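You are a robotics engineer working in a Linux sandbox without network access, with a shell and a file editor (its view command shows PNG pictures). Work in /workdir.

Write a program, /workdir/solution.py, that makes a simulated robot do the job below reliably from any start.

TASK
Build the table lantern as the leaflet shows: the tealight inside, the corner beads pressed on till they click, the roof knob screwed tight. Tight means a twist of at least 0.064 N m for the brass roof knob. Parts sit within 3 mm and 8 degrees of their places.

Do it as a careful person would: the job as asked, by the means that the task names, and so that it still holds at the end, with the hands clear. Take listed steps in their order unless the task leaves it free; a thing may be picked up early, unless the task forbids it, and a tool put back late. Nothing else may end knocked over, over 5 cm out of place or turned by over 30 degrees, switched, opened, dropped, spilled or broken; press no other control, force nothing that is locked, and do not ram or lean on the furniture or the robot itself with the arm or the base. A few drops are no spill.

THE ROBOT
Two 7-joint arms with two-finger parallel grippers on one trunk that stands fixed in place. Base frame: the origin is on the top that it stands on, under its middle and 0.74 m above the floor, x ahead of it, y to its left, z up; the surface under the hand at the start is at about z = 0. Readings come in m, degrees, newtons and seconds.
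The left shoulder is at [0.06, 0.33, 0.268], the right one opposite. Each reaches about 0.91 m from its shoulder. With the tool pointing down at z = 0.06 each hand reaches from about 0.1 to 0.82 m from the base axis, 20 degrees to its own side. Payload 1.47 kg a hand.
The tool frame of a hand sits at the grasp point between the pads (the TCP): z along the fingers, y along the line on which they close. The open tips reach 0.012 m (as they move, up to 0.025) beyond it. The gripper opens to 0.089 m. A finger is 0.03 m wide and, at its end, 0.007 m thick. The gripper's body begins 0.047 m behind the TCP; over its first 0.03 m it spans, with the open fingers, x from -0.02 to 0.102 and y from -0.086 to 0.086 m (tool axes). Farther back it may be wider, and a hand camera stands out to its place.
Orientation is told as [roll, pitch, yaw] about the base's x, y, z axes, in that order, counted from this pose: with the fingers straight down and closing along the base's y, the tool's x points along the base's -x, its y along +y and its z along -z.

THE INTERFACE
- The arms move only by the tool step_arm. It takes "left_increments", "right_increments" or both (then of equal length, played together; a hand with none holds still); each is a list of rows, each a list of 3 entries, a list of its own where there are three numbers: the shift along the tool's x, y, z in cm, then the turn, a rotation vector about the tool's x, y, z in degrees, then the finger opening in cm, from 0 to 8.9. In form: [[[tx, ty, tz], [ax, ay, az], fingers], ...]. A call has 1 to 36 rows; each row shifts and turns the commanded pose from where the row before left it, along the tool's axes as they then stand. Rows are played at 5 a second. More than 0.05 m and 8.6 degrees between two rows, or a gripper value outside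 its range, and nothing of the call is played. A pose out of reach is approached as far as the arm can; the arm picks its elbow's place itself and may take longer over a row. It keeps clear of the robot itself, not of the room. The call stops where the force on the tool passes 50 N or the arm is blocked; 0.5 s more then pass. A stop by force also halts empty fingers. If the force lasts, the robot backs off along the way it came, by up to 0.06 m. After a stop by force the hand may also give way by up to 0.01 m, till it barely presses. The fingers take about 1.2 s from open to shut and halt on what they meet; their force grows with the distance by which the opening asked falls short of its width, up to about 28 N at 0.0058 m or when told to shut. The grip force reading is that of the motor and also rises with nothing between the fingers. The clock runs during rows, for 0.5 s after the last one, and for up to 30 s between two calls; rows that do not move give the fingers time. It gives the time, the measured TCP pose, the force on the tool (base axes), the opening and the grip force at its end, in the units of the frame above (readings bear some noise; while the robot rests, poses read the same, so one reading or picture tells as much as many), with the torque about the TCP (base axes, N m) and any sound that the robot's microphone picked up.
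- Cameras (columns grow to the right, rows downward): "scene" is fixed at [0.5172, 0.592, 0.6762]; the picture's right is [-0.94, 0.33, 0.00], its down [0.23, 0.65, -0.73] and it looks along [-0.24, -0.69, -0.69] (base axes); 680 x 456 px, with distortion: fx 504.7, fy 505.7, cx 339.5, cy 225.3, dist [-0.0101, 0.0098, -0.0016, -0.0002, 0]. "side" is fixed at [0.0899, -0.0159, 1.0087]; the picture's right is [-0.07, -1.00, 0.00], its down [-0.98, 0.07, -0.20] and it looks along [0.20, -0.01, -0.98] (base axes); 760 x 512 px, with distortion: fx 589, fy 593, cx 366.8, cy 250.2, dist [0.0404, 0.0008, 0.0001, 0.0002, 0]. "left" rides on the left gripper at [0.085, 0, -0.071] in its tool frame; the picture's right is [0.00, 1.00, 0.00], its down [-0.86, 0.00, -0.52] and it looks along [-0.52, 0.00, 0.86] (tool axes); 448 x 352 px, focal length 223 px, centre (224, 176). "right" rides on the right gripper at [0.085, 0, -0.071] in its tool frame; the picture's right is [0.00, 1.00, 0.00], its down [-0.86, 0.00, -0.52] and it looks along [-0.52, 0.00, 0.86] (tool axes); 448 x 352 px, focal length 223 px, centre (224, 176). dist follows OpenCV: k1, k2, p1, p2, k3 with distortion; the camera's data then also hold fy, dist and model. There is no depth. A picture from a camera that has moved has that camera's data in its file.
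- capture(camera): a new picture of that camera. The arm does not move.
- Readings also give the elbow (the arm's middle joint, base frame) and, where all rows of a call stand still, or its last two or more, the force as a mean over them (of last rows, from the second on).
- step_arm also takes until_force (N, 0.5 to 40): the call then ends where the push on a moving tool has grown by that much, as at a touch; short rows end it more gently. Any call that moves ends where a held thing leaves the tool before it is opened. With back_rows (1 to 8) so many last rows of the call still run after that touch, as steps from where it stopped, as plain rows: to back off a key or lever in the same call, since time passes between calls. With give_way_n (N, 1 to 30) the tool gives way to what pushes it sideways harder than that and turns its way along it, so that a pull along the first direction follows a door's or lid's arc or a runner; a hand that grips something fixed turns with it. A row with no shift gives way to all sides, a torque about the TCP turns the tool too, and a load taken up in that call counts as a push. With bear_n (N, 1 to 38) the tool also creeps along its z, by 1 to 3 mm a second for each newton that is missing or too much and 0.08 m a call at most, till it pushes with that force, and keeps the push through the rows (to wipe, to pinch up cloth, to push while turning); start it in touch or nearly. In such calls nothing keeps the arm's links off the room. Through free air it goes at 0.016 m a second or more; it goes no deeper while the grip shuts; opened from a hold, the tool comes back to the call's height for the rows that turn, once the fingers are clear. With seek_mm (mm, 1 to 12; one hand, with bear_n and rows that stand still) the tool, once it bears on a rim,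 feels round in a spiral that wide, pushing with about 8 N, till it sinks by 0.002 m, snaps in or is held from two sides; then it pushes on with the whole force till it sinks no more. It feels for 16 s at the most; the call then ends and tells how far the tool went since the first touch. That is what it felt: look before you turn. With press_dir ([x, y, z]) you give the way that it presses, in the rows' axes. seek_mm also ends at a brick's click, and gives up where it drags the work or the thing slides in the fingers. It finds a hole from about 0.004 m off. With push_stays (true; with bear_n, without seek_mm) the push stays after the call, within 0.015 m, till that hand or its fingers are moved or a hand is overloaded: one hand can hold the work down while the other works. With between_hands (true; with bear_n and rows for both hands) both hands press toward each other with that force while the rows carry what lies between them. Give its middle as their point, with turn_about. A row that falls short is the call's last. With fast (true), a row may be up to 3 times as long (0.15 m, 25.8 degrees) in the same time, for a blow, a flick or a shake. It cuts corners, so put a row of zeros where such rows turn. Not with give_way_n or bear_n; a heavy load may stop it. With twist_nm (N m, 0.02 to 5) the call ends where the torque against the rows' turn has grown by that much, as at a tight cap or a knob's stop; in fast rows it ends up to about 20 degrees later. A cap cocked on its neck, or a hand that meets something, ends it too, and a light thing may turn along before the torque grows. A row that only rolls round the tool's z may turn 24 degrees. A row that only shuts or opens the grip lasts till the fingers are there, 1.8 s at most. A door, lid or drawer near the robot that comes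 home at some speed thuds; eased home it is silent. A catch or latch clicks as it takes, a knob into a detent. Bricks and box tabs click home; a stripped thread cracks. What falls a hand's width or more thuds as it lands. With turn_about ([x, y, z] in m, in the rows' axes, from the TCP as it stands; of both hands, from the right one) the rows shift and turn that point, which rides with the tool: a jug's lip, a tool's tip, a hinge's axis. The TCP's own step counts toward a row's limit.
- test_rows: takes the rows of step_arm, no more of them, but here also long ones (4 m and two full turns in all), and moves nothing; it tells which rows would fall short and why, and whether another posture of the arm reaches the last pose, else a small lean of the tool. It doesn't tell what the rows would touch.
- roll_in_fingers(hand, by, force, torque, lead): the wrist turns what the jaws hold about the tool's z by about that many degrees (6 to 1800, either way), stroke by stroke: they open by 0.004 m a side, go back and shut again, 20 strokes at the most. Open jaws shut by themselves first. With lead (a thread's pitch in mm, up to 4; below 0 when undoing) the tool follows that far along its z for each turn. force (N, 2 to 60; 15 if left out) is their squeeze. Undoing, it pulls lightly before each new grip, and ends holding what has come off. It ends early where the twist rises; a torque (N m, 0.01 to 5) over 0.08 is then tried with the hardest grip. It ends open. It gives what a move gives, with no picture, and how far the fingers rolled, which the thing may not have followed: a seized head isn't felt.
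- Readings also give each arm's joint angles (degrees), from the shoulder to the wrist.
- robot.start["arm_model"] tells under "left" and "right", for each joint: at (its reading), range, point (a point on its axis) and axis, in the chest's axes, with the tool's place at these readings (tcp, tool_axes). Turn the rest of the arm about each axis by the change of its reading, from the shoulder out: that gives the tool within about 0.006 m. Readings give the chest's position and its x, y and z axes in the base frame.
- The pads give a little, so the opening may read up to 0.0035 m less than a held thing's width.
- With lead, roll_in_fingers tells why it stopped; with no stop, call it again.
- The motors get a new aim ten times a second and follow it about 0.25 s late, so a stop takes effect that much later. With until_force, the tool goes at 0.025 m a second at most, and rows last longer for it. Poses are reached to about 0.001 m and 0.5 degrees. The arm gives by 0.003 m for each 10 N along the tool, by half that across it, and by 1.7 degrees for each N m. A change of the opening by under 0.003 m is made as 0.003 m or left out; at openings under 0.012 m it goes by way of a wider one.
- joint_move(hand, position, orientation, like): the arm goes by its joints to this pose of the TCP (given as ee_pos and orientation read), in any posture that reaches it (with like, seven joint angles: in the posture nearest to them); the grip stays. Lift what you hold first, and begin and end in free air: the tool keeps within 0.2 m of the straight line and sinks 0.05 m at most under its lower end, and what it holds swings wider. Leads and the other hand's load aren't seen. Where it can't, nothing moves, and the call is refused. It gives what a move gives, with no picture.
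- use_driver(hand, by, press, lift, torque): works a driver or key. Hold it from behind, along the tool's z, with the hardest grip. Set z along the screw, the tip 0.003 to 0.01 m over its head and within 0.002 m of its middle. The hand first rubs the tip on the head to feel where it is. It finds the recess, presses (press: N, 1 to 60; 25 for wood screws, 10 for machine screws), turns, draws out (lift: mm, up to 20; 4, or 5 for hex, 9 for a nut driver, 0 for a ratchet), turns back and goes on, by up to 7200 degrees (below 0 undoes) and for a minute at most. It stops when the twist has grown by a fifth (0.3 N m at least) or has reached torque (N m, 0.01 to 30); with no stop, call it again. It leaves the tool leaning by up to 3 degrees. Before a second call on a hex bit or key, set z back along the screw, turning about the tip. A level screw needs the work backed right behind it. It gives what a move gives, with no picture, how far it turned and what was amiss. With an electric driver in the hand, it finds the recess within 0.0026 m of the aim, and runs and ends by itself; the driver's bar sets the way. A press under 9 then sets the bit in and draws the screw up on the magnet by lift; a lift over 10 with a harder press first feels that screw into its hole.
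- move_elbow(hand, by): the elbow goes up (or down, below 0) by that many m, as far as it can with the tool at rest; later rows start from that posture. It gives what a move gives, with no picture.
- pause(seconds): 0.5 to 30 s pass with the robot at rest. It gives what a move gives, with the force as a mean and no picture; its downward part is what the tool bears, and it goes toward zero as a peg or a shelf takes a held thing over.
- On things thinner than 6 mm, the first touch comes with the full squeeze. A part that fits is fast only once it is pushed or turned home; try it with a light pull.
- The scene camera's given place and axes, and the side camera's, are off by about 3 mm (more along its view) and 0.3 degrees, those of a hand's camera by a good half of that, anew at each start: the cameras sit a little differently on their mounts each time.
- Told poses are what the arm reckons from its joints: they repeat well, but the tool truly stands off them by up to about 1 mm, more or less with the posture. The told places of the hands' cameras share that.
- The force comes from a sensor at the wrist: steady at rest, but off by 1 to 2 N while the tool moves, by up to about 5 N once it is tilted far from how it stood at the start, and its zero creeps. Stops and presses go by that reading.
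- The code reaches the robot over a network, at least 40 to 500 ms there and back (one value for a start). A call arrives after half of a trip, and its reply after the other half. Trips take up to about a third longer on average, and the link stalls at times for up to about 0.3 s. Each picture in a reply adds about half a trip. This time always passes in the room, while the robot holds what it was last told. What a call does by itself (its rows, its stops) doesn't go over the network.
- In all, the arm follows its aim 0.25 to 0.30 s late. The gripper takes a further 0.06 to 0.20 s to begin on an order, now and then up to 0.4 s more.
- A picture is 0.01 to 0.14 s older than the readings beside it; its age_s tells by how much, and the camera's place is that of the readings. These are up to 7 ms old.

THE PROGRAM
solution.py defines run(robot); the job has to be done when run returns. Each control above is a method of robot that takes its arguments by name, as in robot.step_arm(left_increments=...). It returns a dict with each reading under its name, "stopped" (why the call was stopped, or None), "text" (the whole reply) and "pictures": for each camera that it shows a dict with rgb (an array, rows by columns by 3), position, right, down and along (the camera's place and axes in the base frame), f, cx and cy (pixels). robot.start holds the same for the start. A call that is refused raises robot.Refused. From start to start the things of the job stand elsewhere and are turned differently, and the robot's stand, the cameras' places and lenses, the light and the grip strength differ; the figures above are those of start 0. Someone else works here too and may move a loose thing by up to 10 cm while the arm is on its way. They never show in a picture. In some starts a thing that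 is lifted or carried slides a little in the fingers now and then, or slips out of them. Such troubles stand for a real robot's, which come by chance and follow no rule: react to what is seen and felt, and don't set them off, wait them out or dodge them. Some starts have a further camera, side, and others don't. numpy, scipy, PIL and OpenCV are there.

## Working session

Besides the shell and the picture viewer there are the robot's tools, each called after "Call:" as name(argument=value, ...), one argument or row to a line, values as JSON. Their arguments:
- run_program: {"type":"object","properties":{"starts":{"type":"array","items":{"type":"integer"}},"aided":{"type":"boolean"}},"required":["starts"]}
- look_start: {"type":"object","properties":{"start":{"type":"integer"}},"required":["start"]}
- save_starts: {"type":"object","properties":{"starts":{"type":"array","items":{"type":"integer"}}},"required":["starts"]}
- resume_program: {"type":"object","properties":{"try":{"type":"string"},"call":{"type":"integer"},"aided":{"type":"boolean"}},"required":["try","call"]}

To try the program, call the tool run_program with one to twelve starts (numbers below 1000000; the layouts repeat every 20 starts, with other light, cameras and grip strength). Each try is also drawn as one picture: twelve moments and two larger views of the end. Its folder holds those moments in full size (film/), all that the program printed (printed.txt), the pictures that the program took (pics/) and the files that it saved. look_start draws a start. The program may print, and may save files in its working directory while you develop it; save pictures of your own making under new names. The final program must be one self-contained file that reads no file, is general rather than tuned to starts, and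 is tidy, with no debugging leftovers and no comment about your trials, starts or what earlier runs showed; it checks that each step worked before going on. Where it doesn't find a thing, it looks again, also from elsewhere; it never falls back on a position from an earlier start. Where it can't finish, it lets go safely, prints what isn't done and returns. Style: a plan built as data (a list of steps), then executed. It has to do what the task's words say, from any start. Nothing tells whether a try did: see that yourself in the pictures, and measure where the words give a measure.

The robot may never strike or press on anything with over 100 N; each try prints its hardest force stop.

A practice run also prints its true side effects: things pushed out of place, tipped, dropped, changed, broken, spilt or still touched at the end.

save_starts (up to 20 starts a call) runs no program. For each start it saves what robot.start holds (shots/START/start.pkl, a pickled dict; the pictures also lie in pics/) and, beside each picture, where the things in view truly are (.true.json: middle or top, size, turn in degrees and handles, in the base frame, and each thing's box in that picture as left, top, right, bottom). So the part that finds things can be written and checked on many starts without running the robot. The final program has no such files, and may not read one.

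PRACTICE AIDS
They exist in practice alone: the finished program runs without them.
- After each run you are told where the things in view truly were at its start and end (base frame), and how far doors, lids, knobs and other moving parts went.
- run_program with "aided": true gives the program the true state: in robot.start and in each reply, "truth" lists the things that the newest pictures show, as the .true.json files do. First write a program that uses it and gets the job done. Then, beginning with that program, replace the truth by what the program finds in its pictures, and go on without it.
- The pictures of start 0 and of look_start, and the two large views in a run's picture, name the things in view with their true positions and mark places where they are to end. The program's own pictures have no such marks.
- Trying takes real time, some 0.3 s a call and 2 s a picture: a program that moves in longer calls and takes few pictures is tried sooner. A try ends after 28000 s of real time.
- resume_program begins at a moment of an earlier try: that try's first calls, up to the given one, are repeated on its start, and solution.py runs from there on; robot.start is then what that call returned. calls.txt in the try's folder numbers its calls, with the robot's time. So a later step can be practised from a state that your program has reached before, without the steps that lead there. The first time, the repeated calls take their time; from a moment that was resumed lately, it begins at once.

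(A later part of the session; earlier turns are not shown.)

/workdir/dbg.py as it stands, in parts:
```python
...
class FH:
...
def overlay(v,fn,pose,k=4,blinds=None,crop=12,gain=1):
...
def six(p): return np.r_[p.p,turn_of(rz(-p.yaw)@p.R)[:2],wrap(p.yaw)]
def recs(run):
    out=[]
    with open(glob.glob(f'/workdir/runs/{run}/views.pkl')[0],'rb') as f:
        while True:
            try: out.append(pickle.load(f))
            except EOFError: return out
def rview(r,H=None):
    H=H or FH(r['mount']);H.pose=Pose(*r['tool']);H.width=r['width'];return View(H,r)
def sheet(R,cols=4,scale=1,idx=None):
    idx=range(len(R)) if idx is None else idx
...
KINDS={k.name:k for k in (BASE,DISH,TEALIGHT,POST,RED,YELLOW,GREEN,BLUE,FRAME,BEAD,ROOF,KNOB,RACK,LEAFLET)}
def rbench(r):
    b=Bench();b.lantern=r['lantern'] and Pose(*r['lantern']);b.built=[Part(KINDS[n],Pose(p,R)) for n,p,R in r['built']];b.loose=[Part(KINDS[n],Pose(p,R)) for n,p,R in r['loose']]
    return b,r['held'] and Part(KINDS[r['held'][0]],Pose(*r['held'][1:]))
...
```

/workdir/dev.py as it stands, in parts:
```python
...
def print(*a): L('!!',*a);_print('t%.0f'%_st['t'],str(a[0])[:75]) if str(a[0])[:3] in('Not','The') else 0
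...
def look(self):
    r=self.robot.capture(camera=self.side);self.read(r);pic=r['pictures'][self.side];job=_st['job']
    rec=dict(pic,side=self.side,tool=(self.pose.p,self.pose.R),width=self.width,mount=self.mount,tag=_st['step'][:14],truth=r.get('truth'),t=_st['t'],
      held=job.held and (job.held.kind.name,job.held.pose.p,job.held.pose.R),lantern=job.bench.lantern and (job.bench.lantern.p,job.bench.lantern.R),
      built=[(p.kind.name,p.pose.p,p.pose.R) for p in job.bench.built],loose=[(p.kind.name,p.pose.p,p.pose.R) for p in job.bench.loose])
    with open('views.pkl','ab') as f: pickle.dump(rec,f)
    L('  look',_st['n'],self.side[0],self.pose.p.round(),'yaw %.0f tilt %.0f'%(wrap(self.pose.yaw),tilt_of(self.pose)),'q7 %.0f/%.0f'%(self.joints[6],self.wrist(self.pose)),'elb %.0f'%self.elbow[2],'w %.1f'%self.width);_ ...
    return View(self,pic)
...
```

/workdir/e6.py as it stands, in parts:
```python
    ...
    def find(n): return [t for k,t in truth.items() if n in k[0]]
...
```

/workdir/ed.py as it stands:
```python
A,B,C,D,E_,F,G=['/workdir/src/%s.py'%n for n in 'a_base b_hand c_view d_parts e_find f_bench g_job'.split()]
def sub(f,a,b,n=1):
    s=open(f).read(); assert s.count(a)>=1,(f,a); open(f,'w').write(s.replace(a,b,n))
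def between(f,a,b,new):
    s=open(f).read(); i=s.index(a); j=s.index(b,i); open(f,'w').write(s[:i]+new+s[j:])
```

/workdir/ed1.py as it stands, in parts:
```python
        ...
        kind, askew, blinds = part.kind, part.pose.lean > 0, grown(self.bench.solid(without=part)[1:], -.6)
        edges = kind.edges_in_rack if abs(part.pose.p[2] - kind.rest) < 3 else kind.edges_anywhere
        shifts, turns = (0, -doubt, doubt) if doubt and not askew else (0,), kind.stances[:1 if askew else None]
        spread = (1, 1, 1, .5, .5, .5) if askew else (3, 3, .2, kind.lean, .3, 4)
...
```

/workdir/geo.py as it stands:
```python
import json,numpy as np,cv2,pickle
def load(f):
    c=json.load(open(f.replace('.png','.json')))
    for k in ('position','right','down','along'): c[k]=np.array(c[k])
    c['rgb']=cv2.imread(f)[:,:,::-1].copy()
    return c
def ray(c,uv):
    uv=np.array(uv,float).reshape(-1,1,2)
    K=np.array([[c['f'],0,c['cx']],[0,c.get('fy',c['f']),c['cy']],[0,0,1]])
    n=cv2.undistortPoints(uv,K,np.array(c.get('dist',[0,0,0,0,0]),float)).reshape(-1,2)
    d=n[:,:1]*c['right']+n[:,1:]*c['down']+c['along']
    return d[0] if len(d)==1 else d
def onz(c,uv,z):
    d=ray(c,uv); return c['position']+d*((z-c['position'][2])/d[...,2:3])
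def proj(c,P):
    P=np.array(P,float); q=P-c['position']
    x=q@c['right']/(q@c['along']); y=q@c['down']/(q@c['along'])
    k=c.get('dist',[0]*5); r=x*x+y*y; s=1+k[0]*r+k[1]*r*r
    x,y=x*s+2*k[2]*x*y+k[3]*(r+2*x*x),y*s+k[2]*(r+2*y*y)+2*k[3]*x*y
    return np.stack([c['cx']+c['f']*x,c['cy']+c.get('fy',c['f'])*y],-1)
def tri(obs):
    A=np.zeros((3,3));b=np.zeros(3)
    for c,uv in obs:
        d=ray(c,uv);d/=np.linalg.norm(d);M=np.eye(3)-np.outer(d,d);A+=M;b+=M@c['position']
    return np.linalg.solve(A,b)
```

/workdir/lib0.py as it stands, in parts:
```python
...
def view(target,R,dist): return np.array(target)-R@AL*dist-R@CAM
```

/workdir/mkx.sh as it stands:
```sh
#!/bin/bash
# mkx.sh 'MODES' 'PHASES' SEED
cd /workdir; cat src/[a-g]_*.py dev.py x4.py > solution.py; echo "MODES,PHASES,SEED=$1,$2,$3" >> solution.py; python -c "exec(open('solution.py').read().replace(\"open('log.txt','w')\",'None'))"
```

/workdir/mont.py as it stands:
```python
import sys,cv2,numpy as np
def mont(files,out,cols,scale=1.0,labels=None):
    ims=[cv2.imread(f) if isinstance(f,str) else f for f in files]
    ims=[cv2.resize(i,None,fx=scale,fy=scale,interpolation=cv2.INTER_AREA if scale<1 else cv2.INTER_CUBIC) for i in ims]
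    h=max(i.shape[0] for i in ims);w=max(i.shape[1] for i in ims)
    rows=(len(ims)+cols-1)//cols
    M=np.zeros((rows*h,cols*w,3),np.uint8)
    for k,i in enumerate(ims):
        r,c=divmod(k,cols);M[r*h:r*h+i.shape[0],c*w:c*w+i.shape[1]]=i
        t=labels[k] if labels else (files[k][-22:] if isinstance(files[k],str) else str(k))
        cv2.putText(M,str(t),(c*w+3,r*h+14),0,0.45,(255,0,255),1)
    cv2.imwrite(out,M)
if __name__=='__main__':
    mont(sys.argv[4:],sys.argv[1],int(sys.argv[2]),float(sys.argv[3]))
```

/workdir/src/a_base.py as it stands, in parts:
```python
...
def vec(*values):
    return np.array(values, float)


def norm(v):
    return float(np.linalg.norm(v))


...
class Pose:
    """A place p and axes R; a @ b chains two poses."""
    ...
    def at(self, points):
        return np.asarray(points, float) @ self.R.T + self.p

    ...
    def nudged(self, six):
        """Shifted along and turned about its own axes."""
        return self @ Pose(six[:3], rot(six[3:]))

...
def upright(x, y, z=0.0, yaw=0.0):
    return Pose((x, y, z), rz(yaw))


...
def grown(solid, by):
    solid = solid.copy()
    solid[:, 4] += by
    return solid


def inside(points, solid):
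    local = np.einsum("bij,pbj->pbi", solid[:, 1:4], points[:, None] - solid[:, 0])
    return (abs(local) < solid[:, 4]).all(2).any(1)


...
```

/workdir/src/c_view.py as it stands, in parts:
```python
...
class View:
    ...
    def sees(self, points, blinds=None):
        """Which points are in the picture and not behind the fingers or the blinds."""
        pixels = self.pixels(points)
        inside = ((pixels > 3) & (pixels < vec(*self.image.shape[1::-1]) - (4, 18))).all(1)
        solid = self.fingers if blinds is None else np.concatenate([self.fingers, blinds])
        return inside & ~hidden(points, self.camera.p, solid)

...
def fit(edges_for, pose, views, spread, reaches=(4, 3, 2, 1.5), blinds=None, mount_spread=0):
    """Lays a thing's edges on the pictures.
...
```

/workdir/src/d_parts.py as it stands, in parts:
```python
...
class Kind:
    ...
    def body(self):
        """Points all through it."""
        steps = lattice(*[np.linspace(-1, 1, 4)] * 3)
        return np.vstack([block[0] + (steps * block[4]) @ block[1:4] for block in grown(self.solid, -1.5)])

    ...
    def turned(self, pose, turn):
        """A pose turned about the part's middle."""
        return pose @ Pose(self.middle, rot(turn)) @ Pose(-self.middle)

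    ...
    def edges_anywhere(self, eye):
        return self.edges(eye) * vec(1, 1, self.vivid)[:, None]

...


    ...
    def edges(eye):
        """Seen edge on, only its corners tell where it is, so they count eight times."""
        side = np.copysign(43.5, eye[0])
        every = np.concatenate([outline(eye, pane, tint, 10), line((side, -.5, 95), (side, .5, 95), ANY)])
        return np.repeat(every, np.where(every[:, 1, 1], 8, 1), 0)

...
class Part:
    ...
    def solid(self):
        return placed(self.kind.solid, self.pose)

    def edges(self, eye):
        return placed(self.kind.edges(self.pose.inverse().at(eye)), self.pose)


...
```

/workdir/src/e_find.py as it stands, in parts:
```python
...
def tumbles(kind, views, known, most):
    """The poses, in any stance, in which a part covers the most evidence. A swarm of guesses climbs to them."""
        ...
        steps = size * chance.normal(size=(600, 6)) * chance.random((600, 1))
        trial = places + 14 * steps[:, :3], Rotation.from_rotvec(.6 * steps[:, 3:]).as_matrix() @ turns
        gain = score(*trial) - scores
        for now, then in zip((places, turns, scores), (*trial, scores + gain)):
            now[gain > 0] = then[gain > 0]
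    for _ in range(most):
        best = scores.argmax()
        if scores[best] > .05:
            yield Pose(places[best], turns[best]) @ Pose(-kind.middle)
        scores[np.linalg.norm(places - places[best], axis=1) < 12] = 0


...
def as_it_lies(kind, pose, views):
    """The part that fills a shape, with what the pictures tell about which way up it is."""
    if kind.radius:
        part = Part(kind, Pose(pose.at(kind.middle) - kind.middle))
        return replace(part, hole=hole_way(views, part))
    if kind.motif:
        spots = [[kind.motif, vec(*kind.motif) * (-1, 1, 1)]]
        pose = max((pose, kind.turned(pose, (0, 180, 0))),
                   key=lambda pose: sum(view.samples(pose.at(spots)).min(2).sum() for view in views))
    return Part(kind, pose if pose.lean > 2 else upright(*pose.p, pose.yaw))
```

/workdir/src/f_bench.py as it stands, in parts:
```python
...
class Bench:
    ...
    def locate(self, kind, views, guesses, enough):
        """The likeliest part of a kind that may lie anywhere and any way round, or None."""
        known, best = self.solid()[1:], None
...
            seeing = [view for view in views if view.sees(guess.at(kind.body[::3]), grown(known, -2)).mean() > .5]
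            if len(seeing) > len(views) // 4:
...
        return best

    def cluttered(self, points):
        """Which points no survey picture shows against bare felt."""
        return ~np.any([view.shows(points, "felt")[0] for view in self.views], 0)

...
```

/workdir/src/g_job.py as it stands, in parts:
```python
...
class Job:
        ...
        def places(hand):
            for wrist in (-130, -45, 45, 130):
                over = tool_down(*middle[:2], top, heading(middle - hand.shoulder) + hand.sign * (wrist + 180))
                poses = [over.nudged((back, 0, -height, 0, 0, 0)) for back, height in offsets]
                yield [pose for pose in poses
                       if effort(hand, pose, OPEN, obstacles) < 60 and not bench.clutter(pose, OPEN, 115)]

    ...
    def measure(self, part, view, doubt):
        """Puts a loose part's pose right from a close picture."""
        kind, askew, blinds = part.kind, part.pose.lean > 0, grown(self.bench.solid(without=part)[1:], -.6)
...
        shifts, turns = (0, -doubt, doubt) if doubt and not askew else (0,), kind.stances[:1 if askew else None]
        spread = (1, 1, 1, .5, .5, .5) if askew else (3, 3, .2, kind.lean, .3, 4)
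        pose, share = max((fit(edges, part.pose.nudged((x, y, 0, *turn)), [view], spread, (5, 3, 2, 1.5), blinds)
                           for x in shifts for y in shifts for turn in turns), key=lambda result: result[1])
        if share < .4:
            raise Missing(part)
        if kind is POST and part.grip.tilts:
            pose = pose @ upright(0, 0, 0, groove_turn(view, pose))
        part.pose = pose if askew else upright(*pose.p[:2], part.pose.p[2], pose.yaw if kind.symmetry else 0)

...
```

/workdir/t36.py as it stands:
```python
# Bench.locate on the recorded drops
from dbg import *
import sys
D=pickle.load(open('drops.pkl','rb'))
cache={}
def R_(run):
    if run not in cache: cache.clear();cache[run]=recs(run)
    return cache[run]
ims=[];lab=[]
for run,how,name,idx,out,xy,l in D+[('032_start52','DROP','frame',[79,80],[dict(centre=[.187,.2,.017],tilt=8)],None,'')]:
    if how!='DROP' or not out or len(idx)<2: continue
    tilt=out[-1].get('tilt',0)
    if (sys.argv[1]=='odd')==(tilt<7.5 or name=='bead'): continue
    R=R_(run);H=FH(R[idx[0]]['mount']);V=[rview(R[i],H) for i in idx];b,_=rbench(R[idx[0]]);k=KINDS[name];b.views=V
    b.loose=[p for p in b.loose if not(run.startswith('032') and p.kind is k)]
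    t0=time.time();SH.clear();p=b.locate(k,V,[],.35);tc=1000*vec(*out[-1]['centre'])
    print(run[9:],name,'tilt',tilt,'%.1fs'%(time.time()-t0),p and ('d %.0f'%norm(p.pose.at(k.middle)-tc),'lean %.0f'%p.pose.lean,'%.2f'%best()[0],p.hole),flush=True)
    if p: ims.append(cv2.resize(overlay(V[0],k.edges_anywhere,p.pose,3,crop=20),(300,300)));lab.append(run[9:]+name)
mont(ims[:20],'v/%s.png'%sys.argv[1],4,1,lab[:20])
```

View /workdir/v/a.png

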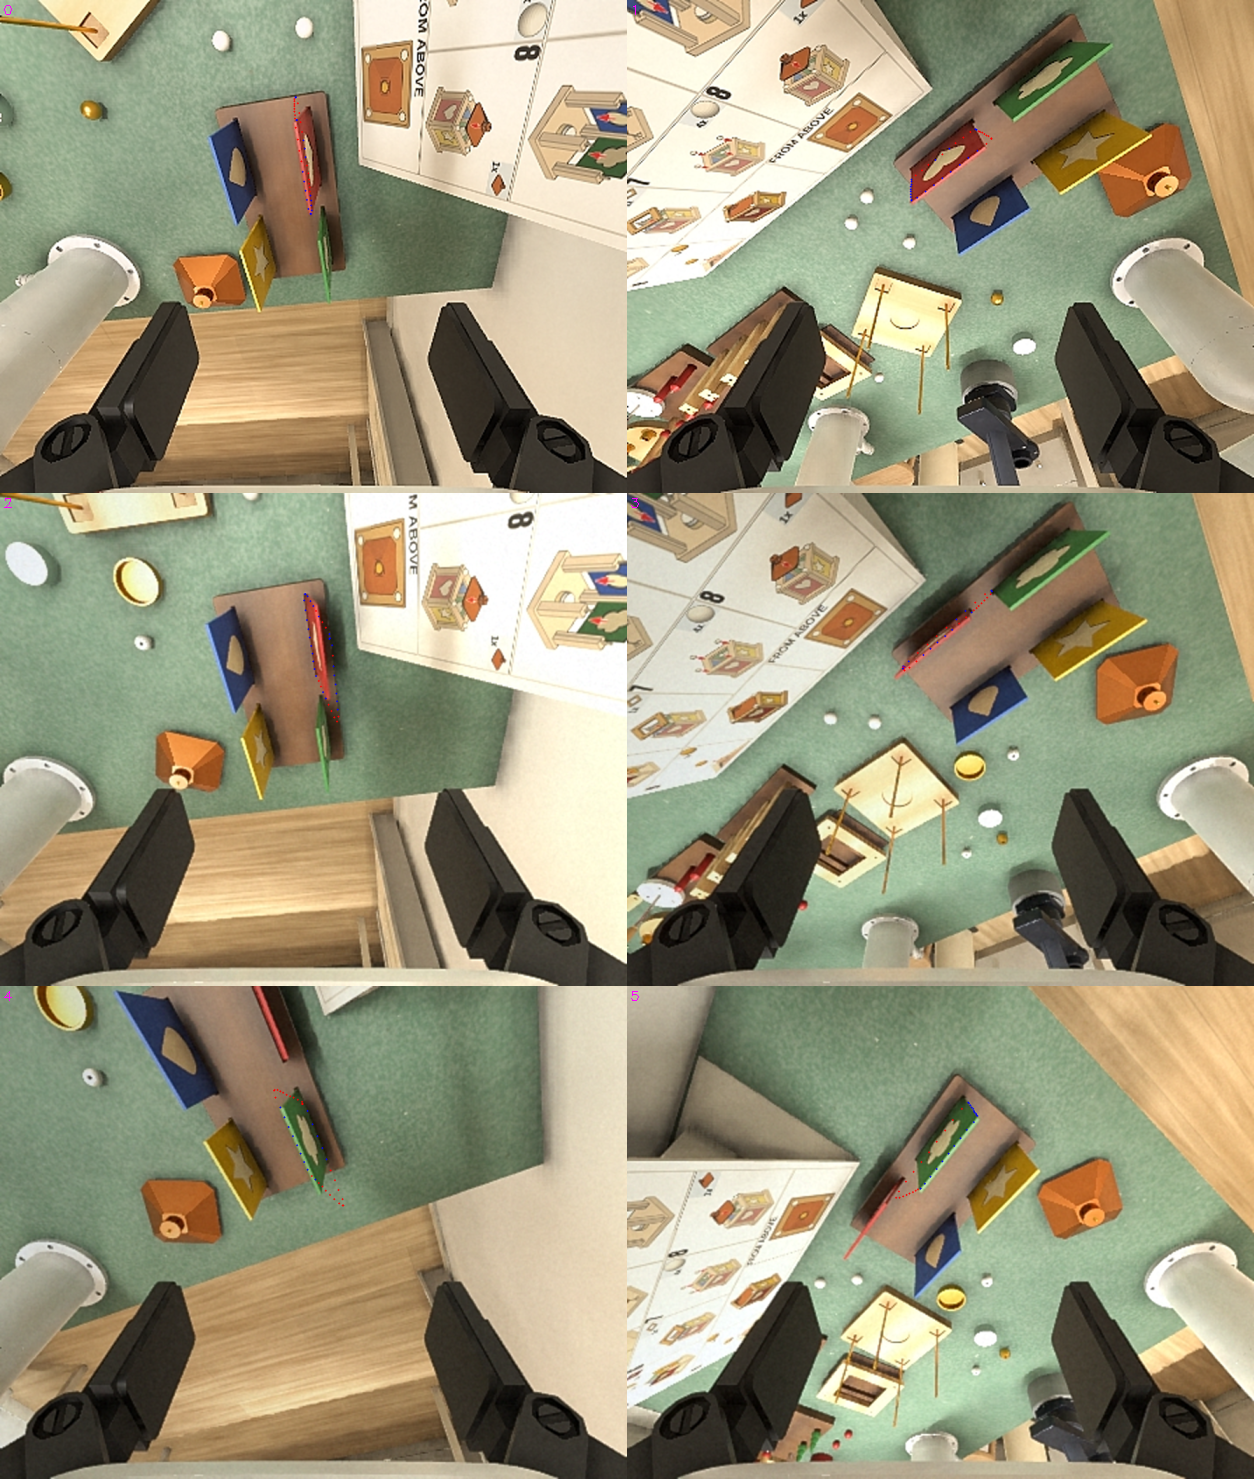

